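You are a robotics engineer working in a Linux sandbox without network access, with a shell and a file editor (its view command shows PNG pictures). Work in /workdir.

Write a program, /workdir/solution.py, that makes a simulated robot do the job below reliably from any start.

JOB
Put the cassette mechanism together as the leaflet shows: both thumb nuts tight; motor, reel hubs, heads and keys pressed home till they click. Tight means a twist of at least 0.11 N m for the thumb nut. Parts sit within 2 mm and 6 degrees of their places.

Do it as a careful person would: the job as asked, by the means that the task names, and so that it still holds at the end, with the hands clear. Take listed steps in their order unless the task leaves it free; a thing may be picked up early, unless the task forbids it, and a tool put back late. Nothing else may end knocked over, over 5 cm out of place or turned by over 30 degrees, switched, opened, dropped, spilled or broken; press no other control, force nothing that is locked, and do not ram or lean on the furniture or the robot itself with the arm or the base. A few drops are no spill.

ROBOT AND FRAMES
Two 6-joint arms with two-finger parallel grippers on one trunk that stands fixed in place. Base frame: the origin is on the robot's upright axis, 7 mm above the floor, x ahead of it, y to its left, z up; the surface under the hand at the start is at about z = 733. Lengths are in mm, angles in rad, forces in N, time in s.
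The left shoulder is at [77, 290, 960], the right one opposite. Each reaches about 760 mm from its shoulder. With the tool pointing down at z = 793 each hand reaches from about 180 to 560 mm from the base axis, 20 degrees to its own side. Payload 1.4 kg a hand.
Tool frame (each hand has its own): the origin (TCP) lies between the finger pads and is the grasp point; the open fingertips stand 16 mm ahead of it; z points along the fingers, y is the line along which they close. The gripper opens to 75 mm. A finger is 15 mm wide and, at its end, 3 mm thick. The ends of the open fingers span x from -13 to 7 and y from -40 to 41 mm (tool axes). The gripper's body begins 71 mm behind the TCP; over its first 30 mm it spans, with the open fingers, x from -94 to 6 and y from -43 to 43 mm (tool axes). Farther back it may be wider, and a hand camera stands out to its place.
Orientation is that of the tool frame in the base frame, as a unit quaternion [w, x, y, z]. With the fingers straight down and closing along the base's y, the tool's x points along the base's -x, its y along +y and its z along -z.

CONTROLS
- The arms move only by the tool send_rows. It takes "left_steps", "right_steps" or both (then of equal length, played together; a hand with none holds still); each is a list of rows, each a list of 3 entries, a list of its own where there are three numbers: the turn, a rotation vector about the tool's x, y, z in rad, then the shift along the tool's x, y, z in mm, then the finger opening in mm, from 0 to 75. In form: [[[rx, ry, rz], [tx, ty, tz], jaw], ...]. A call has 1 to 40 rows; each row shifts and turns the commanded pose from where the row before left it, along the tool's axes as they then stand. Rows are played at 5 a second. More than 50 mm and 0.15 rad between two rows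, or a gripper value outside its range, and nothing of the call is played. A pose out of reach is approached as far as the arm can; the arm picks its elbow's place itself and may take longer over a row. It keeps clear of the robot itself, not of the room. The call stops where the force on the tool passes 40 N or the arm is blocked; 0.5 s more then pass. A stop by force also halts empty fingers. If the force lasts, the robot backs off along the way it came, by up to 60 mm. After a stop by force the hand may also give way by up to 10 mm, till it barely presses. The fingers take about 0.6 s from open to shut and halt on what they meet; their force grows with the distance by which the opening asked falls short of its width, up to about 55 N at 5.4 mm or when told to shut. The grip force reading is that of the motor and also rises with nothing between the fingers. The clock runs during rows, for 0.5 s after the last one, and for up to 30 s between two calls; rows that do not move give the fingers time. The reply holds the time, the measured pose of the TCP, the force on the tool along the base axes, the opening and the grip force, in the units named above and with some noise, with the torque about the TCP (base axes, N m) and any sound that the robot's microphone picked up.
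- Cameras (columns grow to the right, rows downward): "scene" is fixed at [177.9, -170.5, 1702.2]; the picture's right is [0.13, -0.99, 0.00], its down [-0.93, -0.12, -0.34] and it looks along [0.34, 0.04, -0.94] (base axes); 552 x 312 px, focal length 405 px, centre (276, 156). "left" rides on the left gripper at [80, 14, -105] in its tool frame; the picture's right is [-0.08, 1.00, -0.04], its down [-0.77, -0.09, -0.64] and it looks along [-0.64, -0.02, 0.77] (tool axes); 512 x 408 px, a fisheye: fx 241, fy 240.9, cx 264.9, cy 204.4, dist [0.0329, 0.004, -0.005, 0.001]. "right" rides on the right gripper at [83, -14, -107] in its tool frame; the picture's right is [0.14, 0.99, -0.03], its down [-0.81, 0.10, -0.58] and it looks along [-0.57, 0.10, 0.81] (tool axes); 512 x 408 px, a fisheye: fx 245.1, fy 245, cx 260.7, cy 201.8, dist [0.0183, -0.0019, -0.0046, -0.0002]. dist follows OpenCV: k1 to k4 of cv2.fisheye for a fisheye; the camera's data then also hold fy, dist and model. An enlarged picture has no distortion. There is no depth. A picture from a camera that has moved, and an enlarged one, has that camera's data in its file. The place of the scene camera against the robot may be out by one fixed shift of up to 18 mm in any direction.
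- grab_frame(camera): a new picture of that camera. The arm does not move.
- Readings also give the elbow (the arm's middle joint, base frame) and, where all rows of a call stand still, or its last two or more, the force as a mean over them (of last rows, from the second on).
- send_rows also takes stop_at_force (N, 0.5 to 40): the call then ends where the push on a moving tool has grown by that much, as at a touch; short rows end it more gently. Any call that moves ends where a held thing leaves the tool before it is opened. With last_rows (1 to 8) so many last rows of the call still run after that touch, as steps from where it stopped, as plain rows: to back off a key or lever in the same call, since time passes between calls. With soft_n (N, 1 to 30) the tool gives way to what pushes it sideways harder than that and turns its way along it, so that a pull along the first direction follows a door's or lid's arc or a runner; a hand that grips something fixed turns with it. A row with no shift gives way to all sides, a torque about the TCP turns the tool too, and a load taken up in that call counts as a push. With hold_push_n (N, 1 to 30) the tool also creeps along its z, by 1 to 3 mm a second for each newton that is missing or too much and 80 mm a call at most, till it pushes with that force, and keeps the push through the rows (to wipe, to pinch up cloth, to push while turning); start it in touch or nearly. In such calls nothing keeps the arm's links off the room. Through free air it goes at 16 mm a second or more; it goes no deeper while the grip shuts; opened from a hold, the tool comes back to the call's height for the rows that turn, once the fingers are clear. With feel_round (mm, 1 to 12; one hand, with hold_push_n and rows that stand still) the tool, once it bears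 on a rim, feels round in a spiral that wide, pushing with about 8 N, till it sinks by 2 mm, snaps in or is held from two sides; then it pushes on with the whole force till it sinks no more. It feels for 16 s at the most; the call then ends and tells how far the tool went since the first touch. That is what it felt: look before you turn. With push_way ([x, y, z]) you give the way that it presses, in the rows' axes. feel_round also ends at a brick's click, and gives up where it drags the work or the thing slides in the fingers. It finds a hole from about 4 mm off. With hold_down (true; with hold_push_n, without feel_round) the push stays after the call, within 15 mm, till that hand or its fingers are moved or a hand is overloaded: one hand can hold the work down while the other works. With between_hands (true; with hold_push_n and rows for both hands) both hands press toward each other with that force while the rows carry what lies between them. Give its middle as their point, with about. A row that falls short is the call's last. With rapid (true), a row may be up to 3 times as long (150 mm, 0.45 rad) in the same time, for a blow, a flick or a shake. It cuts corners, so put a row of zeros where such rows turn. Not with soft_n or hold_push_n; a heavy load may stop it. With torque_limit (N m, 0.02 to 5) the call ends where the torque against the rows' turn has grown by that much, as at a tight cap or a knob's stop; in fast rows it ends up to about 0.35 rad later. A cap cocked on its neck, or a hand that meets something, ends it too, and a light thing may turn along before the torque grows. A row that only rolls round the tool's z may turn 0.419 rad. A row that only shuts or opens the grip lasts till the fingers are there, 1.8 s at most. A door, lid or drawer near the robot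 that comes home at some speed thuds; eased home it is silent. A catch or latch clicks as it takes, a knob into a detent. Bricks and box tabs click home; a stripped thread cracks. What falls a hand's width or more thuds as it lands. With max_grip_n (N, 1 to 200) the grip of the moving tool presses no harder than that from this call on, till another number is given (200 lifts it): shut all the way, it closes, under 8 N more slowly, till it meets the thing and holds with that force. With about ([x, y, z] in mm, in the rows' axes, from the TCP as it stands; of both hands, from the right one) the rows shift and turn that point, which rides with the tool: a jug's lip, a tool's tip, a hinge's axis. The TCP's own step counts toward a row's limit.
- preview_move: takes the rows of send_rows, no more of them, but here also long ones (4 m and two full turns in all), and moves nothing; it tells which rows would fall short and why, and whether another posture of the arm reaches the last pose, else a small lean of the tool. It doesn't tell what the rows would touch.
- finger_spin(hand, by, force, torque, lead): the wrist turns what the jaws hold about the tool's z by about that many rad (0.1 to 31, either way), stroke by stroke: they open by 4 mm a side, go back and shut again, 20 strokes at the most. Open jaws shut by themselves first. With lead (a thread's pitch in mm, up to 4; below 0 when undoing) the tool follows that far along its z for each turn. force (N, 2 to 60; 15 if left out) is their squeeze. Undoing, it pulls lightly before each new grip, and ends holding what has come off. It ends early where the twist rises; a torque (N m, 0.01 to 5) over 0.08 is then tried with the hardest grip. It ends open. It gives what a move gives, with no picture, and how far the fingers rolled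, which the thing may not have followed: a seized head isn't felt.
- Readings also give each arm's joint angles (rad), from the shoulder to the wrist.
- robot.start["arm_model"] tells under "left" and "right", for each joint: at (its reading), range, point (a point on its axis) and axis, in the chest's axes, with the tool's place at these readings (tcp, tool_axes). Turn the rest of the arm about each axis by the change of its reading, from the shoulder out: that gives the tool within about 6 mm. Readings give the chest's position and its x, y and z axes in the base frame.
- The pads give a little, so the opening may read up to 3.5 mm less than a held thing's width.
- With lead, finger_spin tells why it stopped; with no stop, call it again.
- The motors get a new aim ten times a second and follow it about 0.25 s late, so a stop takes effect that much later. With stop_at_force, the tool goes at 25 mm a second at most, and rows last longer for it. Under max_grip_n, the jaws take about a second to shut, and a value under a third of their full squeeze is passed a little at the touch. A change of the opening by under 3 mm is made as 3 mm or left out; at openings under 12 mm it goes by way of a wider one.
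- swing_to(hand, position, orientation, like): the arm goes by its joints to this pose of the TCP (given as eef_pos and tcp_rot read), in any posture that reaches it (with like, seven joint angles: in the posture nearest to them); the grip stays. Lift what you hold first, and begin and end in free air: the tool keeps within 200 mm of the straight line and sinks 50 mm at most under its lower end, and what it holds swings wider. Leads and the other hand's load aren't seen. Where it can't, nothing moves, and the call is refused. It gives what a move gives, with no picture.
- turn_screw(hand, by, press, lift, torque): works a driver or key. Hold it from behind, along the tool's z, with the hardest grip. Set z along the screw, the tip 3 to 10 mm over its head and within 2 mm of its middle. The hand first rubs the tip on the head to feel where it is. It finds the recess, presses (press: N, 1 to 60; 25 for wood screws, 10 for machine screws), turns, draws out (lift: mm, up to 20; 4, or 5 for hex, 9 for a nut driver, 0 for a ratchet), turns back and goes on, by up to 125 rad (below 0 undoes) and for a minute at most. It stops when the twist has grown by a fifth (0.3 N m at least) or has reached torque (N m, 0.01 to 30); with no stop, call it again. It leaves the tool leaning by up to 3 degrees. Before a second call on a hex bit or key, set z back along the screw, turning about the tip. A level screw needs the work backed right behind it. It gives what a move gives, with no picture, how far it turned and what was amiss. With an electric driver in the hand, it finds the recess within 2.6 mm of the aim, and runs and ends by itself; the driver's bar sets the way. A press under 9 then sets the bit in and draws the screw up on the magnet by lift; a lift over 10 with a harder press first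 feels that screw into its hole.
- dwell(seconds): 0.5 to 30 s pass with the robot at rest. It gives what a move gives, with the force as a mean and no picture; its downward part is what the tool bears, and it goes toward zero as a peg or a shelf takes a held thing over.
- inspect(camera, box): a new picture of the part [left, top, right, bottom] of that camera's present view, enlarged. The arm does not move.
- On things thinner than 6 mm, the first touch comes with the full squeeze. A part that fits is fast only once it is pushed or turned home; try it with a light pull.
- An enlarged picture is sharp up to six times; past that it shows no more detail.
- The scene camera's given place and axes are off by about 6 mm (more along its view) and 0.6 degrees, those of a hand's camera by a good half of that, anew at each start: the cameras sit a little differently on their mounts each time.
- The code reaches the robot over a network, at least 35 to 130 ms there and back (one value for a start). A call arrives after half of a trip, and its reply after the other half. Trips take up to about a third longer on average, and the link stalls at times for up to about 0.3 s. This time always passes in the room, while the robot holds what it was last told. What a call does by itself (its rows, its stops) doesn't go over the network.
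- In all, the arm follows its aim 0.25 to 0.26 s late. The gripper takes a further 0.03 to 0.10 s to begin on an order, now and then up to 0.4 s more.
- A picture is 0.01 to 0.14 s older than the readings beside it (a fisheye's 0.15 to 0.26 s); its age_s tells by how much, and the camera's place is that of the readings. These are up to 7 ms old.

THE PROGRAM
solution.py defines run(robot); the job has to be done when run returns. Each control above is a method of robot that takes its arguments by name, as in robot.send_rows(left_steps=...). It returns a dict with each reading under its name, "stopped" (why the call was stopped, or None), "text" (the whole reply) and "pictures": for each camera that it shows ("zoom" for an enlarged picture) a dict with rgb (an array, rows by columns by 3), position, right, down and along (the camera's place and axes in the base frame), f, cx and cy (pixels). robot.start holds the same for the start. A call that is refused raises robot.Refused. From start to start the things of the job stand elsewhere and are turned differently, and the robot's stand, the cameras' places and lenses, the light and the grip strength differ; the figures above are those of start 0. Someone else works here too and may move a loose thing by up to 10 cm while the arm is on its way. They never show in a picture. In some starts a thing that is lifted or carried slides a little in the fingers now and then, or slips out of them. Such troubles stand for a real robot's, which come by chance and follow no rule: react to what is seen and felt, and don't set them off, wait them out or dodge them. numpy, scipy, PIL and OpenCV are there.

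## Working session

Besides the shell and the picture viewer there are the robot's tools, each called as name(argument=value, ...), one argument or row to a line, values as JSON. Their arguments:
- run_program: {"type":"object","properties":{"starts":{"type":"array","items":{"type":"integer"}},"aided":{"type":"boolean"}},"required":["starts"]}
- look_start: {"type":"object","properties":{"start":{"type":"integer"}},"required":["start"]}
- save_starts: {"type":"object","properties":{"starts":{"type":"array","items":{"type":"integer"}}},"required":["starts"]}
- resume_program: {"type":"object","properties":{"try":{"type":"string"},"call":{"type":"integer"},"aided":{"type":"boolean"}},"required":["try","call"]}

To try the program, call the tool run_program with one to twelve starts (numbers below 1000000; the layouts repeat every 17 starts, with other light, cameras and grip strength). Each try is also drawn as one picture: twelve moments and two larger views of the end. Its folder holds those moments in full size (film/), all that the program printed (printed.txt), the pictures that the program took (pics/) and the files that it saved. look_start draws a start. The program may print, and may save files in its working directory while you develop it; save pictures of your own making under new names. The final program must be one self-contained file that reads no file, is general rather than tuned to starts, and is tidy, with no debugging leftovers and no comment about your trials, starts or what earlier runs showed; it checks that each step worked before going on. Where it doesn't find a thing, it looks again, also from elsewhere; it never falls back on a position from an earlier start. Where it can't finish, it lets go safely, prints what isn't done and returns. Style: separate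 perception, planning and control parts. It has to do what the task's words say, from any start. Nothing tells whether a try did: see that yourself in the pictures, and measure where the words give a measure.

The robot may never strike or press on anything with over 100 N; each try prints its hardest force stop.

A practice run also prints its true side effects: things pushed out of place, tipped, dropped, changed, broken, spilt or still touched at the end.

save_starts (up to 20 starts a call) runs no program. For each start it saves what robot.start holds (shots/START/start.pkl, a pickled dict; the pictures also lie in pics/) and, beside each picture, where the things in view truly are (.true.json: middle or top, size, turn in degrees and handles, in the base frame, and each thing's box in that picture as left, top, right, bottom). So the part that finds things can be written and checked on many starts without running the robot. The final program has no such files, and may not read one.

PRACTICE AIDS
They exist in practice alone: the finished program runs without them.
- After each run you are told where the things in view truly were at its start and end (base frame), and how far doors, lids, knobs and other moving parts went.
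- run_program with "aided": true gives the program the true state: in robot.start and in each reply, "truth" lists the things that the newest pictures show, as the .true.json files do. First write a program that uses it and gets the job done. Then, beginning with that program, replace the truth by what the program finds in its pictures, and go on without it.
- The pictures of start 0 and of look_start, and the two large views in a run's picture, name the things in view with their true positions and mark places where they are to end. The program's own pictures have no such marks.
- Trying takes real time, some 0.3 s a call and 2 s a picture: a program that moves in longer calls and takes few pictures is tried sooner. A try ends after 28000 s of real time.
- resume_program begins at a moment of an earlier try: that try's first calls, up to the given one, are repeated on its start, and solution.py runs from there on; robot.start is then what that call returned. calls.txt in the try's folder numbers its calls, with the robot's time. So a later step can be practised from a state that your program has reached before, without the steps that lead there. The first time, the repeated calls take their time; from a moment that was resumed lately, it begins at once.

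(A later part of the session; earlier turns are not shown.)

```bash
cd /workdir && cat src/s15*.py src/s40*.py src/s45*.py
```

```text
# =====================================================================================
# KINEMATICS. Joints: azimuth, three pitches, wrist swing, roll; the same for both arms.
# =====================================================================================

SIDES = {"left": 1, "right": -1}
ARM_BASE = {hand: np.array([60.0, 300.0 * side, 960.0]) for hand, side in SIDES.items()}
JOINT_AXES = (2, 1, 1, 1, 0, 2)
LINKS = np.array([[20, 0, 0], [0, 0, 264], [-60, 0, 245], [0, 0, 73.8], [0, 0, 0], [44, 0, 166.5]])
JOINT_LOW = np.array([-1.9, -1.2, 0.42, -1.5, -1.45, -2.02])
JOINT_HIGH = np.array([1.9, 2.0, 2.95, 1.5, 1.45, 2.02])
TOOL_DOWN = np.diag([-1.0, 1.0, -1.0])


def link_frames(hand, joints):
    """The frames at the far ends of the six links (the last is the tool's), for any array of postures."""
    joints = np.asarray(joints, float)
    frame, frames = shift(ARM_BASE[hand]), []
    for k, axis in enumerate(JOINT_AXES):
        a, b = (axis + 1) % 3, (axis + 2) % 3
        step = np.tile(np.eye(4), joints.shape[:-1] + (1, 1))
        step[..., a, a] = step[..., b, b] = np.cos(joints[..., k])
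        step[..., b, a] = np.sin(joints[..., k])
        step[..., a, b] = -step[..., b, a]
        step[..., :3, 3] = step[..., :3, :3] @ LINKS[k]
        frame = frame @ step
        frames.append(frame)
    return frames


def forward(hand, joints):
    return link_frames(hand, joints)[-1]


def backward(hand, tools):
    """Joints for any array of tool frames; out of reach, the elbow comes out below its range."""
    rotation = tools[..., :3, :3]
    wrist = tools[..., :3, 3] - rotation @ LINKS[5] - ARM_BASE[hand]
    azimuth = np.arctan2(wrist[..., 1], wrist[..., 0])
    cos, sin = np.cos(azimuth)[..., None], np.sin(azimuth)[..., None]
    outward = cos * rotation[..., 0, :] + sin * rotation[..., 1, :]
    sideways = cos * rotation[..., 1, :] - sin * rotation[..., 0, :]
    pitch = np.arctan2(outward[..., 2], rotation[..., 2, 2]) % (2 * np.pi)
    out = np.hypot(wrist[..., 0], wrist[..., 1]) - LINKS[0, 0] - LINKS[3, 2] * np.sin(pitch)
    up = wrist[..., 2] - LINKS[3, 2] * np.cos(pitch)
    upper, lower = np.linalg.norm(LINKS[1:3], axis=1)
    stretch = (out ** 2 + up ** 2 - upper ** 2 - lower ** 2) / (2 * upper * lower)
    bend = np.arccos(np.clip(stretch, -1, 1))
    shoulder = np.arctan2(out, up) - np.arctan2(lower * np.sin(bend), upper + lower * np.cos(bend))
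    elbow = bend - np.arctan2(LINKS[2, 0], LINKS[2, 2]) - np.maximum(stretch - 1, 0)
    return np.stack([azimuth, shoulder, elbow, pitch - shoulder - elbow,
                     -np.arcsin(np.clip(sideways[..., 2], -1, 1)),
                     np.arctan2(sideways[..., 0], sideways[..., 1])], -1)


def jacobian(hand, joints, point):
    """The turn and shift (base axes) of a point that rides on the tool, for each joint's turn."""
    frames = link_frames(hand, joints)
    pivots = np.array([ARM_BASE[hand]] + [frame[:3, 3] for frame in frames[:5]])
    axes = np.array([frame[:3, axis] for frame, axis in zip(frames, JOINT_AXES)])
    return np.c_[axes, np.cross(axes, point - pivots)].T


def joint_room(joints):
    """How far (rad) the tightest joint is from the end of its range; below 0 beyond it."""
    return np.minimum(joints - JOINT_LOW, JOINT_HIGH - joints).min(-1)


# =====================================================================================
# PERCEPTION: fitting models to pictures
# =====================================================================================

Fit = namedtuple("Fit", "frame support count error information scale")


class View:
    """An undistorted picture, with the camera's frame (x right, y down, z along)."""

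    def __init__(self, picture, frame):
        self.rgb = picture["rgb"]
        self.focal = picture["f"]
        self.centre = np.array([picture["cx"], picture["cy"]]) - 0.5
        self.size = np.array(self.rgb.shape[1::-1])
        self.frame = frame
        self.screens = []  # (model, frame, margin) of what may stand before the thing looked at
        self._slopes = {}

    @property
    def eye(self):
        return self.frame[:3, 3]

    def project(self, points):
        local = (np.asarray(points, float) - self.eye) @ self.frame[:3, :3]
        return local[..., :2] / np.maximum(local[..., 2:], 1e-3) * self.focal + self.centre

    def rays(self, pixels):
        flat = (np.asarray(pixels, float) - self.centre) / self.focal
        return np.concatenate([flat, np.ones_like(flat[..., :1])], -1) @ self.frame[:3, :3].T

    def on_level(self, pixels, height):
        rays = self.rays(pixels)
        return self.eye + rays * (height - self.eye[2]) / np.minimum(rays[..., 2:], -1e-3)

    def shows(self, pixels, border=3):
        return ((pixels > border) & (pixels < self.size - 1 - border)).all(-1)

    def shows_well(self, points):
        """Which points are seen from near and from above, well inside the picture and clear of the fingers."""
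        rays, pixels = points - self.eye, self.project(points)
        column, row = np.clip(pixels, 0, self.size - 1).astype(int).T
        return ((np.linalg.norm(rays, axis=1) < 400) & (unit(rays)[:, 2] < -0.5) & self.shows(pixels, 28)
                & (grown(self.covered(self.screens), 14)[row, column] == 0))

    def pixels_per_mm(self, point):
        return self.focal / max((point - self.eye) @ self.frame[:3, 2], 1.0)

    def among(self, things, point, radius):
        """The same view, screened by those solids of the things that may hide something near a point."""
        twin = copy.copy(self)
        twin.screens = list(self.screens)
        spot, reach = self.project(point), radius * self.pixels_per_mm(point)
        for model, frame in things:
            near = [solid._replace(style="hidden") for solid, hull in zip(model.solids, self.hulls(model, frame))
                    if solid.style != "print" and cv2.pointPolygonTest(hull, tuple(spot), True) > -1.3 * reach]
            if near:
                twin.screens.append((Model(near).scaled(model.scale), frame, 0.0))
        return twin

    def hulls(self, model, frame):
        """The outlines of a model's solids in the picture."""
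        pixels = np.clip(self.project(apply(frame, model.corners)), -1e5, 1e5).round().astype(np.int32)
        return [cv2.convexHull(own) for own in np.split(pixels, np.cumsum([2 * len(s.low) for s in model.solids])[:-1])]

    def covered(self, things):
        """A mask of the pixels that the things cover."""
        mask = np.zeros(self.rgb.shape[:2], np.uint8)
        for model, frame, *_ in things:
            for hull in self.hulls(model, frame):
                cv2.fillConvexPoly(mask, hull, 1)
        return mask

    def dotted(self, pixels):
        """A mask with a dot at each of these pixels."""
        mask = np.zeros(self.rgb.shape[:2], np.uint8)
        mask[tuple(pixels.round().astype(int).T[::-1])] = 1
        return mask

    def screened(self, points):
        hidden = np.zeros(len(points), bool)
        sight = unit(points - self.eye)
        for model, frame, margin in self.screens:
            middle = apply(frame, model.middle) - self.eye
            near = ~hidden & (middle @ middle - (sight @ middle) ** 2 < (model.radius + margin) ** 2)
            if near.any():
                back = inv(frame)
                hidden[near] = model.hides(apply(back, self.eye), apply(back, points[near]), margin)
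        return hidden

    def slopes(self, blur):
        """Colour gradients along x and y, with dark tones stretched, and their noise level."""
        if blur not in self._slopes:
            tones = cv2.GaussianBlur(18 * np.sqrt(self.rgb.astype(np.float32) + 12), (0, 0), blur)
            across = cv2.Sobel(tones, cv2.CV_32F, 1, 0, scale=blur / 8)
            down = cv2.Sobel(tones, cv2.CV_32F, 0, 1, scale=blur / 8)
            noise = np.median(np.linalg.norm(across[::5, ::5], axis=2))
            self._slopes[blur] = across, down, max(noise, 0.25)
        return self._slopes[blur]

    def edge_profiles(self, pixels, normals, steps, blur):
        """Strength, in noise levels, of edges that run square to the normals, at steps along them."""
        across, down, noise = self.slopes(blur)
        at = (pixels[:, None] + normals[:, None] * steps[:, None]).astype(np.float32)
        gx, gy = (cv2.remap(g, at[..., 0], at[..., 1], cv2.INTER_LINEAR) for g in (across, down))
        nx, ny = normals.astype(np.float32).T[:, :, None, None]
        square = ((gx * nx + gy * ny) ** 2).sum(2)
        askew = ((gy * nx - gx * ny) ** 2).sum(2)
        return np.sqrt(square) * (square / (square + askew + 1e-9)) ** 2 / noise


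def grown(mask, radius):
    return cv2.dilate(mask, cv2.getStructuringElement(cv2.MORPH_ELLIPSE, (2 * round(radius) + 1,) * 2))


def outline(view, model, frame, most=None):
    """Visible edge points of a model: their numbers, pixels, picture normals and lengths (px)."""
    chosen = model.visible_edges(apply(inv(frame), view.eye), most)
    points = apply(frame, model.points[chosen])
    pixels = view.project(points)
    keep = view.shows(pixels)
    keep[keep] = ~view.screened(points[keep])
    chosen, points, pixels = chosen[keep], points[keep], pixels[keep]
    run = (view.project(points + 0.01 * model.tangents[chosen] @ frame[:3, :3].T) - pixels) * 100
    return chosen, pixels, unit(run)[:, ::-1] * (1, -1), np.linalg.norm(run, axis=1) * model.lengths[chosen]


def nearest_edges(view, pixels, normals, reach):
    """Offset along each normal to the likeliest edge within reach, and the belief in it (0..1)."""
    blur = 0.9 if reach < 7 else 1.6
    steps = np.linspace(-reach - 1, reach + 1, 2 * int(min(reach + 4, 30)) + 1)
    profile = view.edge_profiles(pixels, normals, steps, blur)
    before, here, after = profile[:, :-2], profile[:, 1:-1], profile[:, 2:]
    belief = here ** 2 / (here ** 2 + 16) * ((here >= before) & (here > after) & (here > 2))
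    best = (belief * here ** 0.15 * np.exp(-1.5 * (steps[1:-1] / reach) ** 2)).argmax(1)
    pick = np.arange(len(pixels)), best
    bend = np.minimum(before[pick] - 2 * here[pick] + after[pick], -1e-6)
    return steps[best + 1] + 0.5 * (before[pick] - after[pick]) / bend * (steps[1] - steps[0]), belief[pick]


def stiffness(turns, shifts, frame=np.eye(4)):
    """Information matrix of a guessed frame that is good to so many rad and mm along the axes it is given in."""
    change = np.kron(np.eye(2), frame[:3, :3])
    return change.T / np.r_[np.broadcast_to(turns, 3), np.broadcast_to(shifts, 3)] ** 2 @ change


def edge_equations(view, model, frame, reach, most):
    """For each edge point: how a step [turn, shift, growth] moves it, its offset, belief and weight."""
    chosen, pixels, normals, lengths = outline(view, model, frame, most)
    if len(chosen) < 3:
        return np.zeros((0, 7)), np.zeros(0), np.zeros(0), np.zeros(0)
    offsets, belief = nearest_edges(view, pixels, normals, reach)
    relative = inv(view.frame) @ frame
    own = model.points[chosen]
    local = apply(relative, own)
    pull = np.c_[normals, -(normals * local[:, :2]).sum(1) / local[:, 2]] * (view.focal / local[:, 2:])
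    pull = pull @ relative[:3, :3]
    rows = np.c_[np.cross(own, pull), pull, (own * pull).sum(1)]
    return rows, np.where(belief > 0, offsets, 0), belief, np.minimum(lengths / 4, 1)


def fit(views, model, frame, prior, reaches=(8, 5, 3, 2, 2), anchor=None, most=700, resize=False):
    """Pull a model's edges onto those of the views; prior ties the pose to the anchor."""
    anchor = frame if anchor is None else anchor
    tie = np.zeros((7, 7))
    tie[:6, :6], tie[6, 6] = prior, 1e2 if resize else 1e14
    scale, result = 1.0, Fit(frame, 0.0, 0, 9.0, prior, 1.0)
    for reach in reaches:
        sized = model.scaled(scale) if resize else model
        rows, offsets, belief, size = (np.concatenate(column) for column in zip(
            *[edge_equations(view, sized, frame, reach, most) for view in views]))
        if len(rows) < 12:
            return result._replace(support=0.0)
        back = np.r_[step_between(frame, anchor), 0]
        step = np.zeros(7)
        for width in np.array([0.8, 0.5, 0.3, 0.25]) * reach:
            weight = belief * size / (1 + ((offsets - rows @ step) / width) ** 2) ** 2 / (0.4 * reach) ** 2
            information = (rows.T * weight) @ rows + tie
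            step = np.linalg.solve(information, (rows.T * weight) @ offsets + tie @ back)
        frame, scale = nudge(frame, step), scale * (1 + step[6])
        left = offsets - rows @ step
        agree = belief * size * np.exp(-0.5 * (left / 1.2) ** 2)
        result = Fit(frame, agree.sum() / size.sum(), agree.sum(),
                     np.sqrt((agree * left ** 2).sum() / (agree.sum() + 1e-9)), information[:6, :6], scale)
    return result


class EdgeMap:
    """Coarse maps of edges by direction around a point, for trying many poses quickly.
    Poses are shifted on their level, or else across the view."""

    DIRECTIONS, SIZE = 12, 192

    def __init__(self, view, point, cell, level=True):
        self.view, self.level = view, level
        self.pitch = max(1.0, cell * view.pixels_per_mm(point))
        self.corner = view.project(point) - self.pitch * self.SIZE / 2
        across, down, noise = view.slopes(0.9 if self.pitch < 2.5 else 1.6)
        xx, xy, yy = (across * across).sum(2), (across * down).sum(2), (down * down).sum(2)
        strength = (xx + yy) / (xx + yy + 30 * noise ** 2)
        grow = np.ones((int(self.pitch * 1.5) | 1,) * 2, np.uint8)
        grid = np.c_[np.eye(2) * self.pitch, self.corner]
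        maps = []
        for angle in np.arange(self.DIRECTIONS) * np.pi / self.DIRECTIONS:
            c, s = float(np.cos(angle)), float(np.sin(angle))
            share = (c * c * xx + 2 * c * s * xy + s * s * yy) / (xx + yy + 1e-6)
            coarse = cv2.warpAffine(cv2.dilate(strength * cv2.pow(share, 6), grow), grid, (self.SIZE,) * 2,
                                    flags=cv2.WARP_INVERSE_MAP | cv2.INTER_LINEAR)
            maps.append(cv2.GaussianBlur(coarse, (0, 0), 0.8))
        self.maps = np.array(maps)
        self.maps -= 0.5 * self.maps.mean(0)

    def place(self, model, frame, span):
        """The best shift of a model by up to span cells: (score, shifted frame)."""
        _, pixels, normals, lengths = outline(self.view, model, frame, 260)
        cells = np.round((pixels - self.corner) / self.pitch).astype(int) - span
        usable = ((cells >= 0) & (cells < self.SIZE - 2 * span)).all(1)
        if usable.sum() < 15:
            return -1.0, frame
        direction = np.round(heading(normals.T) / np.pi * self.DIRECTIONS).astype(int) % self.DIRECTIONS
        windows = np.lib.stride_tricks.sliding_window_view(self.maps, (2 * span + 1,) * 2, (1, 2))
        in_sight = len(pixels) / len(model.visible_edges(apply(inv(frame), self.view.eye), 260))
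        weights = (min(1, 2 * in_sight) * lengths[usable] / lengths.sum()).astype(np.float32)
        scores = np.tensordot(weights, windows[direction[usable], cells[usable, 1], cells[usable, 0]], 1)
        row, column = np.unravel_index(scores.argmax(), scores.shape)
        middle = apply(frame, model.middle)
        aim = self.view.project(middle) + self.pitch * np.array([column - span, row - span])
        ray, normal = self.view.rays(aim), EZ if self.level else middle - self.view.eye
        target = self.view.eye + ray * ((middle - self.view.eye) @ normal) / (ray @ normal)
        return scores.max(), shift(target - middle) @ frame

    def best(self, model, frames, span, count):
        placed = sorted((self.place(model, frame, span) for frame in frames), key=lambda p: -p[0])
        return placed[:count]


# =====================================================================================
# PERCEPTION: where the hands truly are
# =====================================================================================

# What the motors tell of an arm: its joints, and the side (-1..1) of its play that each lies on.
Posture = namedtuple("Posture", "joints play")
Sighting = namedtuple("Sighting", "hand posture seen")  # seen: the chassis, at unit scale, from the camera


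def gravity_torques(hand, joints):
    """Rough torques (N m) of the arm's own weight on its joints."""
    frames = link_frames(hand, joints)
    pivots = [ARM_BASE[hand]] + [frame[..., :3, 3] for frame in frames[:5]]
    middles = [(a + b) / 2 for a, b in zip(pivots, pivots[1:])] + [(frames[5] @ (-40, 0, -105, 1))[..., :3]]
    weights = 0.00981 * np.array([0, 1.5, 1.0, 0.45, 0.4, 0.7])
    torques = []
    for k, axis in enumerate(JOINT_AXES):
        lever = sum(w * (middle - pivots[k]) for w, middle in zip(weights[k:], middles[k:]))
        torques.append(lever[..., 0] * frames[k][..., 1, axis] - lever[..., 1] * frames[k][..., 0, axis])
    return np.stack(torques, -1)


def base_alignment():
    """The step of an arm's base that best makes up for joint offsets and sag over the workspace."""
    by_base, by_joints = [], []
    for place in itertools.product((210, 370), (-130, 130), (-160, -40)):
        tool = pose(TOOL_DOWN, ARM_BASE["left"] + place)
        joints = backward("left", tool)
        moves = jacobian("left", joints, tool[:3, 3])[3:]
        by_base.append(np.c_[np.cross(np.eye(3), place).T, np.eye(3)])
        by_joints.append(np.c_[moves, moves * gravity_torques("left", joints)])
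    return -np.linalg.pinv(np.vstack(by_base)) @ np.vstack(by_joints)


class Calibration:
    """The arms' errors, the cameras' seats, and the chassis' place and scale, from sightings of it."""

    # Rows: joint offsets, sag for each N m, play (degrees); steps of the camera and the base (degrees, mm).
    UNITS = np.array([[DEG] * 6] * 3 + [[DEG] * 3 + [1] * 3] * 2)
    USUAL = UNITS * [[0] * 6, [0, 0.06, 0.04, 0.5, 1.1, 0], [-0.12, -0.03, 0, -0.01, -0.03, -0.05], [0] * 6, [0] * 6]
    SPREAD = UNITS * [[1, 0.7, 0.7, 2.5, 2.5, 3.5], [1e-3, 0.05, 0.08, 0.4, 0.4, 0.1],
                      [0.04, 0.02, 0.02, 0.02, 0.02, 0.02], [0.25] * 3 + [4] * 3, [0.4] * 3 + [2.5] * 3]

    def __init__(self, mounts):
        self.given_mounts = mounts
        self.errors = {hand: self.USUAL.copy() for hand in SIDES}
        self.alignment = base_alignment()
        self.chassis, self.scale = np.eye(4), 0.96
        self.sightings = []
        self.finger_fits = []  # (hand, the tool from the camera, root of the information)

    def mount(self, hand):
        """The camera's frame in the tool's."""
        return nudge(self.given_mounts[hand], self.errors[hand][3])

    def _base(self, hand):
        step = self.alignment @ self.errors[hand][:2].ravel() + self.errors[hand][4]
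        return shift(step[3:]) @ turn(step[:3], ARM_BASE[hand])

    def _true_joints(self, hand, posture):
        offsets, sag, play = self.errors[hand][:3]
        return posture.joints + offsets + sag * gravity_torques(hand, posture.joints) + play * posture.play

    def tool(self, hand, posture):
        return self._base(hand) @ forward(hand, self._true_joints(hand, posture))

    def motor_joints(self, hand, tools, play=0.0):
        """What the motors read when the tool truly is at these frames."""
        wanted = joints = backward(hand, inv(self._base(hand)) @ tools)
        for _ in range(2):
            joints = joints + wanted - self._true_joints(hand, Posture(joints, play))
        return joints

    def add(self, hand, posture, seen):
        self.sightings.append(Sighting(hand, posture, pose(seen[:3, :3], seen[:3, 3] / self.scale)))

    def solve(self):
        stacks = {}
        for hand in SIDES:
            own = [s for s in self.sightings if s.hand == hand]
            if own:
                stacks[hand] = (Posture(*np.swapaxes([s.posture for s in own], 0, 1)), np.array([s.seen for s in own]))

        def misfit(x):
            self.chassis, self.scale = pose(rot(x[3] * DEG * EZ), x[:3]), x[4] / 100
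            self.errors = dict(zip(SIDES, self.USUAL + self.SPREAD * x[5:].reshape(2, 5, 6)))
            terms = [x[5:], [(self.scale - 0.96) / 0.05], 1e-3 * (x - start)[:4]]
            for hand, (postures, seen) in stacks.items():
                seen = seen.copy()
                seen[:, :3, 3] *= self.scale
                off = shift(-CHASSIS_MIDDLE) @ inv(self.chassis) @ self.tool(hand, postures) @ self.mount(hand)
                off = off @ seen @ shift(CHASSIS_MIDDLE)
                doubt = 0.3 + np.linalg.norm(seen[:, :3, 3], axis=1, keepdims=True) / 1000
                scaled = np.c_[rotvec(off) / 0.007 / doubt, off[:, :3, 3] / doubt].ravel()
                terms.append(scaled / (1 + (scaled / 3) ** 2) ** 0.3)
            for hand, seen, root in self.finger_fits:
                terms.append(root @ step_between(seen, inv(self.mount(hand))))
            return np.concatenate(terms)

        start = np.r_[self.chassis[:3, 3], heading(self.chassis[:3, 0]) / DEG, self.scale * 100,
                      np.ravel([(self.errors[hand] - self.USUAL) / self.SPREAD for hand in SIDES])]
        misfit(least_squares(misfit, start, method="lm", ftol=1e-4, x_scale=1.0).x)
```

```bash
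cd /workdir && cat src/s55*.py src/s60*.py
```

```text
# =====================================================================================
# PERCEPTION: finding the parts
# =====================================================================================


def fit_part(views, kind, frame, prior, anchor=None, off=1.2):
    """Fit a part from a frame that is about off mm wrong: first its plain shape, then its teeth."""
    anchor = frame if anchor is None else anchor
    reach = max(4, off * max(view.pixels_per_mm(frame[:3, 3]) for view in views))
    frame = fit(views, kind.plain, frame, prior, np.geomspace(reach, 3.5, 4), anchor, 350).frame
    if kind.plain is not kind.model:
        phases = [turn(2 * np.pi * k / 4 / kind.repeats * EZ) for k in range(4)]
        frame = max((fit(views, kind.model, frame @ phase, prior, (reach / 2 + 1, 3), anchor @ phase, 350)
                     for phase in phases), key=lambda result: result.support).frame
    if kind.large:  # the plate's upper and lower edges are easily mistaken for each other
        sight = unit(frame[:3, 3] - views[0].eye)
        frame = max((fit(views, kind.model, shift(depth * sight) @ frame, prior, (4, 3, 2), anchor, 350)
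                     for depth in (-3, -1.5, 0, 1.5, 3)), key=lambda result: result.support).frame
    if kind.round:
        anchor = anchor @ turn(step_between(anchor, frame)[2] * EZ)
    return fit(views, kind.model, frame, prior, (3, 2, 2), anchor)


def untwisted(kind, result, frame):
    """The fit of a round part, turned about its axis to head like an earlier frame."""
    if kind.round:
        result = result._replace(frame=pose(rot(swing(frame[:3, 2], result.frame[:3, 2])) @ frame[:3, :3], result.frame[:3, 3]))
    return result


def refind_lying(view, kind, frame):
    """Fit a part that should lie about as it was seen before."""
    edges = EdgeMap(view, apply(frame, kind.model.middle), max(0.6, kind.model.radius / 50))
    prior = stiffness((0.04, 0.04, 0.2), (6, 6, 3), frame)
    guesses = [shift(0, 0, rise) @ frame for rise in (-8, -4, 0, 4)]
    return untwisted(kind, max((fit_part([view], kind, guess, prior, frame) for _, guess in edges.best(kind.plain, guesses, 22, 2)),
                               key=lambda result: result.support), frame)


def refind_held(view, kind, frame, tool):
    """Fit a part in the fingers, between whose pads it may have slid or turned."""
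    prior = stiffness((0.05, 0.1, 0.05), (2, 0.7, 2), inv(tool) @ frame)
    results = [fit_part([view], kind, frame, prior)]
    if results[0].support < 0.7:
        edges = EdgeMap(view, apply(frame, kind.model.middle), max(0.6, kind.model.radius / 50), level=False)
        guesses = [shift(depth * unit(frame[:3, 3] - view.eye)) @ turn(degrees * DEG * tool[:3, 1], apply(tool, (0, 0, 12))) @ frame
                   for degrees in range(-24, 25, 6) for depth in (-5, 0, 5)]
        results += [fit_part([view], kind, guess, prior, frame) for _, guess in edges.best(kind.plain, guesses, 16, 3)]
    return untwisted(kind, max(results, key=lambda result: result.support), frame)


# What the parts' colours may look like: least and most of log(red / green), log(blue / green), log(brightness).
COLOURS = {"white": ((-0.2, -0.4, 4.5), (0.25, 0.2, 6)), "steel": ((-0.25, -0.5, 3.8), (0.25, 0.2, 6)),
           "black": ((-0.3, -0.6, 2), (0.3, 0.2, 4.6)), "yellow": ((-0.05, -2, 4), (0.5, -0.5, 6)),
           "brass": ((-0.1, -2, 3.5), (0.55, -0.3, 6)), "blue": ((-1, 0.1, 3), (0, 1, 6)),
           "red": ((0.45, -1, 3), (2, 0.4, 6)), "green": ((-1.5, -1, 3), (-0.25, 0, 6)),
           "maroon": ((0.22, -1.2, 3), (0.9, 0.1, 5.1)), "can": ((-0.2, -1.5, 3.8), (1.1, 0.1, 6)),
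           "orange": ((0.25, -2, 4), (1.2, -0.3, 6))}
LEEWAY = {"motor": 0.15, "reel hub": 0.1}  # for what mirrors, or has faint edges


def hues(pixels):
    red, green, blue = np.log(pixels + 10.0).T
    return np.stack([red - green, blue - green, (red + green + blue) / 3], -1)


def colour_misfit(view, kind, frame):
    """How far the colour seen where the part would be lies outside what it may be."""
    pixels = view.rgb[view.covered([(kind.plain, frame)]) > view.covered(view.screens[:1])][::3]
    if len(pixels) < 8:
        return 1.0
    seen = hues(np.median(pixels, 0))
    return np.linalg.norm(seen - np.clip(seen, *COLOURS[kind.colour]))


def colour_near(view, kind, spot):
    """Whether the kind's colour, or that of the large plate's label, shows at all around a spot."""
    around = np.stack(np.meshgrid(*[np.arange(-16, 17.0)] * 2), -1) * view.pixels_per_mm(spot) + view.project(spot)
    seen = hues(cv2.remap(view.rgb, around.astype(np.float32), None, cv2.INTER_LINEAR).reshape(-1, 3))
    return (np.abs(seen - np.clip(seen, *COLOURS["orange" if kind.large else kind.colour])).max(1) < 0.05).sum() > 15


def fixture_mask(view, bench, width):
    """The edges of the board and the chassis in a view."""
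    return grown(view.dotted(np.vstack([outline(view, model, bench.frame)[1] for model in (bench.board, bench.chassis)])), width)


def unexplained_spots(view, bench):
    """Points where the picture shows something compact that isn't known for sure yet, the plainest first."""
    across, down, noise = view.slopes(0.9)
    xx, xy, yy = (across * across).sum(2), (across * down).sum(2), (down * down).sum(2)
    known = view.screens[:1] + [(part.kind.plain, part.frame) for part in bench.parts if part.sure] + [
        (Model(leaflet_solids()[:1], 99).scaled(bench.leaflet.scale), bench.leaflet.frame),
        (Model(bench.board.solids[2:], 99).scaled(bench.scale), bench.frame)]
    ignored = view.covered(known) | fixture_mask(view, bench, 0) | (view.rgb.max(2) < 8)
    weight = (1 - grown(ignored, 4)) / (xx + yy + 60 * noise ** 2)
    xx, xy, yy = (cv2.GaussianBlur(term * weight, (0, 0), 8) for term in (xx, xy, yy))
    roundness = (xx + yy) / 2 - np.hypot((xx - yy) / 2, xy)
    peaks = np.argwhere((roundness > 0.05) & (roundness == cv2.dilate(roundness, np.ones((21, 21), np.uint8))))
    peaks = peaks[np.argsort(-roundness[tuple(peaks.T)])]
    return view.on_level(peaks[:, ::-1], bench.board_top + 3)


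def guesses_at(bench, kind, eye, spot, unusual):
    """Frames in which a part may lie on the line of sight to a spot: the usual ways, or all others."""
    usual = len(kind.stands) if "head" in kind.name else 1
    floors = bench.floors(spot, kind.model.radius + 8)
    slope = unit([bench.beyond_board(spot + axis) - bench.beyond_board(spot) for axis in np.eye(3)])
    lies = [(down, floor, 0) for down in (kind.rests[usual:] if unusual else kind.rests[:usual]) for floor in floors]
    if unusual and len(floors) > 1:
        lies += [(down, floors[0], degrees) for down in kind.rests[:usual]
                 for degrees in np.array([13, 26, 39]) * min(1, 22 / kind.model.radius)]
    frames = []
    for down, floor, degrees in lies:
        lean, rest = turn(degrees * DEG * np.cross(EZ, slope)), kind.resting(down, 0, np.zeros(3))
        for yaw in [0] if kind.round and abs(down[2]) > 0.99 else np.arange(0, 360, 5 if kind.large else 15):
            frame = lean @ turn(yaw * DEG * EZ) @ rest
            middle = apply(frame, kind.model.middle)
            height = floor + middle[2] - kind.foot(frame)
            frames.append(shift(eye + (spot - eye) * (height - eye[2]) / (spot[2] - eye[2]) - middle) @ frame)
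    return frames


def likeness(view, fixtures, kind, frame):
    """How well a part there accounts for a view (0..1): it is in sight, it has the right colour, its
    edges are in the picture, and the picture has no others there. Edges on the fixtures' mask count less."""
    chosen, pixels, normals, lengths = outline(view, kind.model, frame)
    grain = view.pixels_per_mm(frame[:3, 3])
    region = grown(view.covered([(kind.plain, frame)]), 2 + 3 * grain) > grown(view.covered(view.screens[:1]), 3)
    if len(chosen) < 20 or not region.any():
        return 0.0
    in_sight = len(chosen) / len(kind.model.visible_edges(apply(inv(frame), view.eye)))
    offsets, belief = nearest_edges(view, pixels, normals, 2)
    lengths *= 1 - 0.7 * fixtures[tuple(pixels.round().astype(int).T[::-1])]
    found = lengths * belief * np.exp(-0.5 * (offsets / 1.2) ** 2) / lengths.sum()
    support = min(found.sum(), 4 * np.linalg.eigvalsh((normals.T * found) @ normals)[0])

    across, down = (slope[region] for slope in view.slopes(0.9)[:2])
    power = (across ** 2 + down ** 2).sum(1)
    strong = power > 0.04 * np.percentile(power, 98)
    distance, nearest = cKDTree(pixels).query(np.argwhere(region)[strong, ::-1], 3)
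    square = ((across[strong, None] * normals[nearest, :1] + down[strong, None] * normals[nearest, 1:]) ** 2).sum(2)
    matched = np.clip((3.2 + 0.15 * grain - distance) / 1.5, 0, 1) * np.clip((square / power[strong, None] - 0.5) / 0.3, 0, 1)
    accounted = np.average(matched.max(1), weights=(power * (1 - 0.85 * fixtures[region]))[strong])
    return support * accounted * min(1, in_sight / 0.8) - colour_misfit(view, kind, frame) + LEEWAY.get(kind.name, 0)


def recognise(view, bench, spot, kinds):
    """The part of one of these kinds that the view most likely shows at a spot, or None."""
    view = view.among(bench.things(sure=True), spot, 45)
    fixtures = fixture_mask(view, bench, 2 + 2 * view.pixels_per_mm(spot))
    kinds = [kind for kind in kinds if colour_near(view, kind, spot)]
    maps, best = {}, Part(None, None, 0.42)
    for unusual in (False, True):
        guesses = []
        for kind in kinds:
            cell = 2.2 if kind.large else 1.0
            edges = maps[cell] = maps.get(cell) or EdgeMap(view, spot, cell)
            span = int((min(0.9 * kind.model.radius, 24) + 5) / cell)
            guesses += [(score - colour_misfit(view, kind, frame), kind, frame)
                        for score, frame in edges.best(kind.plain, guesses_at(bench, kind, view.eye, spot, unusual), span, 4)]
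        for _, kind, frame in sorted(guesses, key=lambda guess: -guess[0])[:7]:
            tilt = 0.15 if unusual else 0.03
            frame = fit_part([view], kind, frame, stiffness((tilt, tilt, 0.2), (6, 6, 2), frame), off=2.5 * cell).frame
            part = Part(kind, frame, likeness(view, fixtures, kind, frame) - 0.08 * (frame[2, 2] < -0.7))
            best = max(best, part, key=lambda part: part.likeness)
        if best.likeness > 0.7:
            break
    return best if best.kind else None


# =====================================================================================
# PLANNING: free room, routes and places to look from
# =====================================================================================

PLATFORM = loft(oblong(240, 860, (50, 0)), 790, 870, "black")  # the plate that carries the arms


def finger_points():
    """Points on the shut fingers in the tool's frame; the last column tells how each moves as they open."""
    points = []
    for z in np.r_[np.arange(16, -12, -3.5), np.arange(-12, -40, -4.5)]:
        back, inner, outer = (np.interp(-z, -FINGER[:, 0], FINGER[:, k]) for k in (1, 2, 3))
        across = np.linspace(back, FINGER_FRONT, 5)
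        section = [(x, outer) for x in across] + [(x, inner) for x in (across if z > 15 else across[::4])]
        points += [(x, side * y, z, 1, side / 2) for x, y in section for side in (1, -1)]
    return np.array(points, np.float32)


def body_points(camera):
    """Points on the gripper's body, the wrist and the camera, in the same form."""
    points = [(x, y, z) for x in np.linspace(-94, 6, 6) for y in np.linspace(-43, 43, 5) for z in (-71, -101)
              if x in (-94, 6) or abs(y) == 43]
    points += [(x, y, z) for x, y in circle(38, 6, (-44, 0)) for z in (-135, -170, -205)]
    points += [camera + corner for corner in itertools.product((-11, 11), repeat=3)]
    points += [camera + (x, 0, -12) for x in (-30, -55)]
    return np.c_[points, np.ones(len(points)), np.zeros(len(points))].astype(np.float32)


def placed(frames, points, openings=0.0):
    """Such points for an array of frames, as x, y and z arrays."""
    columns = np.concatenate([frames[:, :3], frames[:, :3, 1:2] * np.reshape(openings, (-1, 1, 1))], 2)
    return np.swapaxes(columns.astype(np.float32), 0, 1) @ points.T


class Room:
    """Maps of how high things stand, each thing widened by a tight, an easy or a wide margin."""

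    CORNER, SIZE = np.array([40, -760]), (960, 1520)
    FINGERS = finger_points()

    def __init__(self, bench, calibration, without=None):
        self.bench, self.calibration = bench, calibration
        self.bodies = {hand: body_points(calibration.mount(hand)[:3, 3]) for hand in SIDES}
        solids = [moved(solid, frame * (model.scale, model.scale, model.scale, 1))
                  for model, frame in bench.things(without) for solid in model.solids]
        self.heights = np.full(self.SIZE, bench.table_top, np.float32)
        self._paint(self.heights, solids + self._leaflet_steps())
        self.tight, self.easy = (cv2.dilate(self.heights, cv2.getStructuringElement(cv2.MORPH_ELLIPSE, (n, n)))
                                 for n in (3, 7))
        self.wide = self.heights.copy()
        self._paint(self.wide, [PLATFORM])
        self.wide = cv2.dilate(self.wide, np.ones((21, 21), np.uint8))
        self.transit = np.maximum(self.wide, np.float32(bench.board_top + 24))

    def _leaflet_steps(self):
        """The leaning leaflet as a stair that stands a little before it, with its prop behind."""
        frame, (width, height) = self.bench.leaflet.frame, LEAFLET_SIZE * self.bench.leaflet.scale + 16
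        strips = [moved(loft(oblong(width, 6, (0, y)), -4, 3, "white"), frame) for y in np.arange(3, height, 6)]
        return strips + [strips[-1]._replace(low=strips[-1].low + 80 * unit(frame[:3, 1] * (1, 1, 0)))]

    def _paint(self, heights, solids):
        for corners in sorted((np.vstack([s.low, s.high]) for s in solids), key=lambda c: c[:, 2].max()):
            hull = cv2.convexHull(np.round((corners[:, 1::-1] - self.CORNER[::-1]) * 16).astype(np.int32))
            cv2.fillConvexPoly(heights, hull, float(corners[:, 2].max()), shift=4)

    def level(self, heights, x, y):
        rows = np.clip(x - np.float32(self.CORNER[0] - 0.5), 0, self.SIZE[0] - 1).astype(np.int32)
        columns = np.clip(y - np.float32(self.CORNER[1] - 0.5), 0, self.SIZE[1] - 1).astype(np.int32)
        return heights.ravel()[rows * self.SIZE[1] + columns]

    def clearance(self, heights, tools, points, openings=0.0):
        """For each tool frame, the least height of the points over a map."""
        openings, least = np.broadcast_to(openings, len(tools)), [np.zeros(0)]
        for k in range(0, len(tools), 1500):
            x, y, z = placed(tools[k:k + 1500], points, openings[k:k + 1500])
            least.append((z - self.level(heights, x, y)).min(1))
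        return np.concatenate(least)

    def roomy(self, tools, widths):
        """Whether the fingers can open generously there."""
        return self.clearance(self.easy, tools, self.FINGERS, widths + EASY_GAP) > TIP_CLEARANCE

    def pose_costs(self, hand, tools, widths):
        """How awkward it is to come straight down to each tool frame; inf where it can't be done."""
        shape = tools.shape[:-2]
        tools, widths = tools.reshape(-1, 4, 4), np.broadcast_to(widths, shape).ravel()
        costs = np.zeros(len(tools))
        left = np.flatnonzero((tools[:, 2, 2] < -0.5) & (tools[:, 1, 3] * SIDES[hand] > -230))
        left = left[self.clearance(self.tight, tools[left], self.FINGERS[:20], widths[left] + TIGHT_GAP) > TIP_CLEARANCE]
        for rise in (0, 45):
            room = joint_room(self.calibration.motor_joints(hand, shift(0, 0, rise) @ tools[left]))
            costs[left] += 0.06 / np.maximum(room, 0.02)
            left = left[room > 0.03]
        body = self.clearance(self.wide, tools[left], self.bodies[hand])
        costs[left] += 5 / np.maximum(body, 3)
        left = left[body > 4]
        left = left[self.clearance(self.tight, tools[left], self.FINGERS, widths[left] + TIGHT_GAP) > TIP_CLEARANCE]
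        result = np.full(len(tools), np.inf)
        result[left] = costs[left] + 3 * (1 + tools[left, 2, 2]) + 1.5 * ~self.roomy(tools[left], widths[left])
        return result.reshape(shape)

    def passable(self, hand, corners, points, opening):
        """Whether the arm keeps clear on straight joint moves through these postures."""
        joints = np.vstack([np.linspace(a, b, 2 + int(np.abs(b - a).max() / 0.02)) for a, b in zip(corners, corners[1:])])
        tools = self.calibration.tool(hand, Posture(joints, 0.0))
        clear = self.clearance(self.transit, tools, points, opening)
        gone = np.r_[0, np.cumsum(np.linalg.norm(np.diff(tools[:, :2, 3], axis=0), axis=1))]
        needed = np.minimum(np.minimum(clear[0] + 0.7 * gone, clear[-1] + 0.7 * (gone[-1] - gone)) - 3, 14)
        return (clear > needed).all()

    def route(self, hand, start, goal, opening, load=()):
        """Postures to go through from start to goal; load: the corners of what is held, in the tool's frame."""
        points = np.vstack([self.FINGERS[::3], self.bodies[hand]] + [np.r_[corner, 1, 0] for corner in load])
        ends = forward(hand, np.array([start, goal]))
        inward = unit((ARM_BASE[hand] - ends[:, :3, 3]) * (1, 1, 0))
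        for rise, retreat in ((0, 0), (20, 0), (40, 0), (70, 0), (40, 50), (70, 90), (120, 0), (120, 90), (190, 0), (190, 130)):
            raised = ends.copy()
            raised[:, 2, 3] = np.maximum(ends[:, 2, 3], ends[:, 2, 3].min() + rise)
            raised[:, :3, 3] += inward * np.clip(ends[:, :1, 3] - 400, 0, retreat)
            vias = list(np.clip(backward(hand, raised), JOINT_LOW + 0.02, JOINT_HIGH - 0.02))
            halfway = (vias[0] + vias[1]) / 2
            for middle in ([], [halfway + (0, -0.1, 0.08, 0, 0, 0)], [halfway + (0, -0.3, 0.3, 0, 0, 0)]):
                corners = [start, vias[0], *middle, vias[1], goal]
                if joint_room(np.array(corners[1:-1])).min() > 0 and self.passable(hand, corners, points, opening):
                    return corners[1:]
        return None

    def free_spots(self, count):
        """Points spread over the bare board, within easy reach of an arm."""
        bare = (np.abs(self.heights - self.bench.board_top) < 0.5).astype(np.uint8)
        space = cv2.distanceTransform(bare, cv2.DIST_L2, 3)[::8, ::8]
        spots = np.argwhere(space > 26) * 8 + self.CORNER
        reach = np.array([np.linalg.norm(spots - base[:2], axis=1) for base in ARM_BASE.values()])
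        worth = np.minimum(space[space > 26], 80) - 0.1 * reach.max(0) - np.maximum(reach.min(0) - 480, 0)
        worth -= np.maximum(260 - spots[:, 0], 0)
        chosen, apart = [], np.full(len(spots), 90.0)
        for _ in range(min(count, len(spots))):
            chosen.append(spots[np.argmax(worth + 1.5 * apart)])
            apart = np.minimum(apart, np.linalg.norm(spots - chosen[-1], axis=1))
        return [np.r_[spot, self.bench.board_top] for spot in chosen]

    def lies_free(self, kind, frame):
        """Whether a part would touch nothing but the board there."""
        low, high = kind.plain.corners.min(0), kind.plain.corners.max(0)
        grid = np.stack(np.meshgrid(*[np.linspace(a, b, 2 + int((b - a) / 14)) for a, b in zip(low, high)]), -1)
        x, y, _ = apply(frame, grid.reshape(-1, 3)).T
        return np.abs(self.level(self.wide, x, y) - self.bench.board_top).max() < 0.5


class Lookouts:
    """A stock of safe postures above the bench, from which to choose where a hand's camera looks from."""

    BEST_SIGHT = unit([0, -0.35, 1])  # in the camera's frame, clear of the fingers

    def __init__(self, hand, room):
        draw = np.random.default_rng(1).uniform
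        count = 12000
        joints = draw((-1.5, -0.6, 0.7, 0, -0.7, -1.7), (1.5, 1.3, 2.6, 0, 0.7, 1.7), (count, 6))
        joints[:, 3] = np.pi - draw(-0.3, 1.1, count) - joints[:, 1] - joints[:, 2]
        tools = room.calibration.tool(hand, Posture(joints, 0.0))
        height, aside = tools[:, 2, 3] - room.bench.board_top, tools[:, 1, 3] * SIDES[hand]
        good = np.flatnonzero((joint_room(joints) > 0.1) & (height < 260) & (aside > -120) & (aside < 470)
                              & (tools[:, 0, 3] > 220))
        points = np.vstack([room.FINGERS[::3], room.bodies[hand]])
        good = good[room.clearance(cv2.dilate(room.transit, np.ones((51, 51), np.uint8)), tools[good], points, 75) > 45]
        self.joints, self.cameras = joints[good], tools[good] @ room.calibration.mount(hand)

    def sight(self, points):
        """For each lookout and point: its distance, the sine of the view's slope, its angle off the best line."""
        rays = np.reshape(points, (1, -1, 3)) - self.cameras[:, None, :3, 3]
        distance = np.linalg.norm(rays, axis=2)
        along = (rays * (self.cameras[:, None, :3, :3] @ self.BEST_SIGHT)).sum(2) / distance
        return distance, -rays[..., 2] / distance, np.arccos(np.clip(along, -1, 1))

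    def costs(self, point, distance, steepness=0.75):
        """How poorly each lookout shows a point from about that far, and at least that steeply."""
        away, slope, off = (column[:, 0] for column in self.sight(point))
        return (np.log(away / distance) / 0.25) ** 2 + (off / 0.3) ** 4 + (np.maximum(steepness - slope, 0) / 0.12) ** 2


# =====================================================================================
# PLANNING: how to take a part, and where to
# =====================================================================================

EASY_GAP, TIGHT_GAP = 10.0, 4.5  # how much wider than a part the fingers open
TIP_CLEARANCE = 0.8
REGRASP_COST = 6.0

# grasp: the tool in the part's frame; goal: the part's frame where it is let go, or None for its seat.
Carry = namedtuple("Carry", "hand grasp width opening goal cost")


class Grasps:
    """The ways to hold a kind of part, by grip and side, by angle round the closing line, and by place on the pads."""

    STEP = 10 * DEG
    ON_PAD = np.array([(x, 0, 16 - depth) for x in (-4.5, -2, 0.5, 3) for depth in (-1, 0.5, 2, 3.5, 5)])

    def __init__(self, kind):
        frames, costs, widths = [], [], []
        for grip, side in itertools.product(kind.grips, (1, -1)):
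            if kind.round and grip.axis == 1 and side < 0:
                continue
            closing = side * np.eye(3)[grip.axis]
            along = np.array([rot(angle * closing) @ (EX if grip.axis == 2 else -EZ)
                              for angle in np.arange(0, 2 * np.pi - 1e-6, self.STEP)])
            rotations = np.stack([np.cross(closing, along), np.broadcast_to(closing, along.shape), along], -1)
            tools = np.array([[pose(r, grip.middle - r @ place) for place in self.ON_PAD] for r in rotations])
            frames.append(tools)
            costs.append(self._costs(grip, tools))
            widths.append(np.full(tools.shape[:2], grip.size[grip.axis]))
        self.frames, self.costs, self.widths = np.array(frames), np.array(costs), np.array(widths)

    @staticmethod
    def _costs(grip, tools):
        """Grasps cost the more, the less of the grip's faces the pads cover."""
        spread = np.array(list(itertools.product(np.linspace(-0.45, 0.45, 10), repeat=2)))
        face = grip.middle + np.insert(spread, grip.axis, 0, 1) * grip.size
        x, _, z = np.moveaxis((face - tools[..., None, :3, 3]) @ tools[..., :3, :3], -1, 0)
        covered = np.clip(np.minimum(np.minimum(15.5 - z, FINGER_FRONT - x), x + 8.5) / 2, 0, 1).mean(-1)
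        extent = np.linalg.norm(np.delete(grip.size, grip.axis)) * covered ** (0.7 if grip.size.min() > 2 else 1)
        costs = np.where(extent > 0.7, 10 / np.maximum(extent, 0.7), np.inf)
        if grip.flanged:
            lowest = placed(tools.reshape(-1, 4, 4), Room.FINGERS)[2].min(1).reshape(costs.shape)
            costs[lowest < grip.middle[2] - grip.size[2] / 2 + TIP_CLEARANCE] = np.inf
        return costs


class CarryPlanner:
    """Finds the next carry on a part's cheapest way to its seat, by way of the board where needed."""

    def __init__(self, room, kind, seat_frame):
        self.room, self.kind, self.grasps = room, kind, Grasps(kind)
        self.to_seat = self._holding(seat_frame[None])[0][0]
        self.stops = None

    def _holding(self, frames):
        """Cost, by frame, hand and grasp, of holding the part there; and as which of its twins."""
        usable = np.isfinite(self.grasps.costs)
        costs = np.full((len(frames), len(SIDES)) + usable.shape, np.inf, np.float32)
        twins = np.zeros(costs.shape, np.uint8)
        batch = max(1, 48 // len(self.kind.twins))
        for k in range(0, len(frames), batch):
            tools = (frames[k:k + batch, None] @ self.kind.twins)[:, :, None] @ self.grasps.frames[usable]
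            for h, hand in enumerate(SIDES):
                each = self.room.pose_costs(hand, tools, self.grasps.widths[usable])
                costs[k:k + batch, h][:, usable], twins[k:k + batch, h][:, usable] = each.min(1), each.argmin(1)
        return costs, twins

    def _survey_stops(self):
        """For each hand and grasp, the best way to set the part down so that it gets to its seat later."""
        kind = self.kind
        frames = np.array([frame for spot in self.room.free_spots(10) for down in kind.stands
                           for yaw in np.arange(0, 360, 360 if kind.round and down[2] else 60 if kind.round else 20)
                           for frame in [kind.resting(down, yaw * DEG, spot)] if self.room.lies_free(kind, frame)])
        frames = frames.reshape(-1, 4, 4)
        holding, twins = self._holding(frames)
        setting, leans = holding.copy(), np.zeros(holding.shape, np.int8)
        most = int(kind.lean * DEG / Grasps.STEP + 0.01)
        for lean in range(-most, most + 1):
            askew = np.roll(holding, -lean, 3) + np.float32(0.5 * abs(lean) ** 1.4)
            leans[askew < setting], setting = lean, np.minimum(setting, askew)
        onward, totals = self.to_seat, setting
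        for _ in range(3):
            worth = (holding + (self.grasps.costs + onward).astype(np.float32)).min((1, 2, 3, 4), keepdims=True)
            totals = setting + worth + REGRASP_COST
            onward = np.minimum(self.to_seat, totals.min(0, initial=np.inf))
        self.stops = frames, twins, leans, totals

    def plan(self, frame, avoid=()):
        """The best carry from where the part lies, or None; avoid: (hand, tool frame) of picks that failed."""
        taking, twins = (array[0] for array in self._holding(frame[None]))
        grasps = self.kind.twins[twins] @ self.grasps.frames
        taking = taking + self.grasps.costs
        for hand, tool in avoid:
            h = list(SIDES).index(hand)
            taking[h] += 4 * (np.abs((frame @ grasps[h] - tool)[..., :3, :3]).max((-1, -2)) < 0.3)
        totals = taking + self.to_seat
        if totals.min() > 2.2 * REGRASP_COST:
            if self.stops is None:
                self._survey_stops()
            totals = np.minimum(totals, taking + self.stops[3].min(0, initial=np.inf))
        best = np.unravel_index(totals.argmin(), totals.shape)
        if not np.isfinite(totals[best]):
            return None
        width = self.grasps.widths[best[1:]]
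        gap = EASY_GAP if self.room.roomy((frame @ grasps[best])[None], width)[0] else TIGHT_GAP
        goal = None if taking[best] + self.to_seat[best] <= totals[best] else self._stop(*best) @ inv(grasps[best])
        return Carry(list(SIDES)[best[0]], grasps[best], width, width + gap, goal, totals[best])

    def _stop(self, hand, grip, angle, place):
        """The tool's frame where a part held like this is best let go."""
        frames, twins, leans, totals = self.stops
        stop = totals[:, hand, grip, angle, place].argmin()
        angle = (angle + int(leans[stop, hand, grip, angle, place])) % totals.shape[3]
        return frames[stop] @ self.kind.twins[twins[stop, hand, grip, angle, place]] @ self.grasps.frames[grip, angle, place]
```

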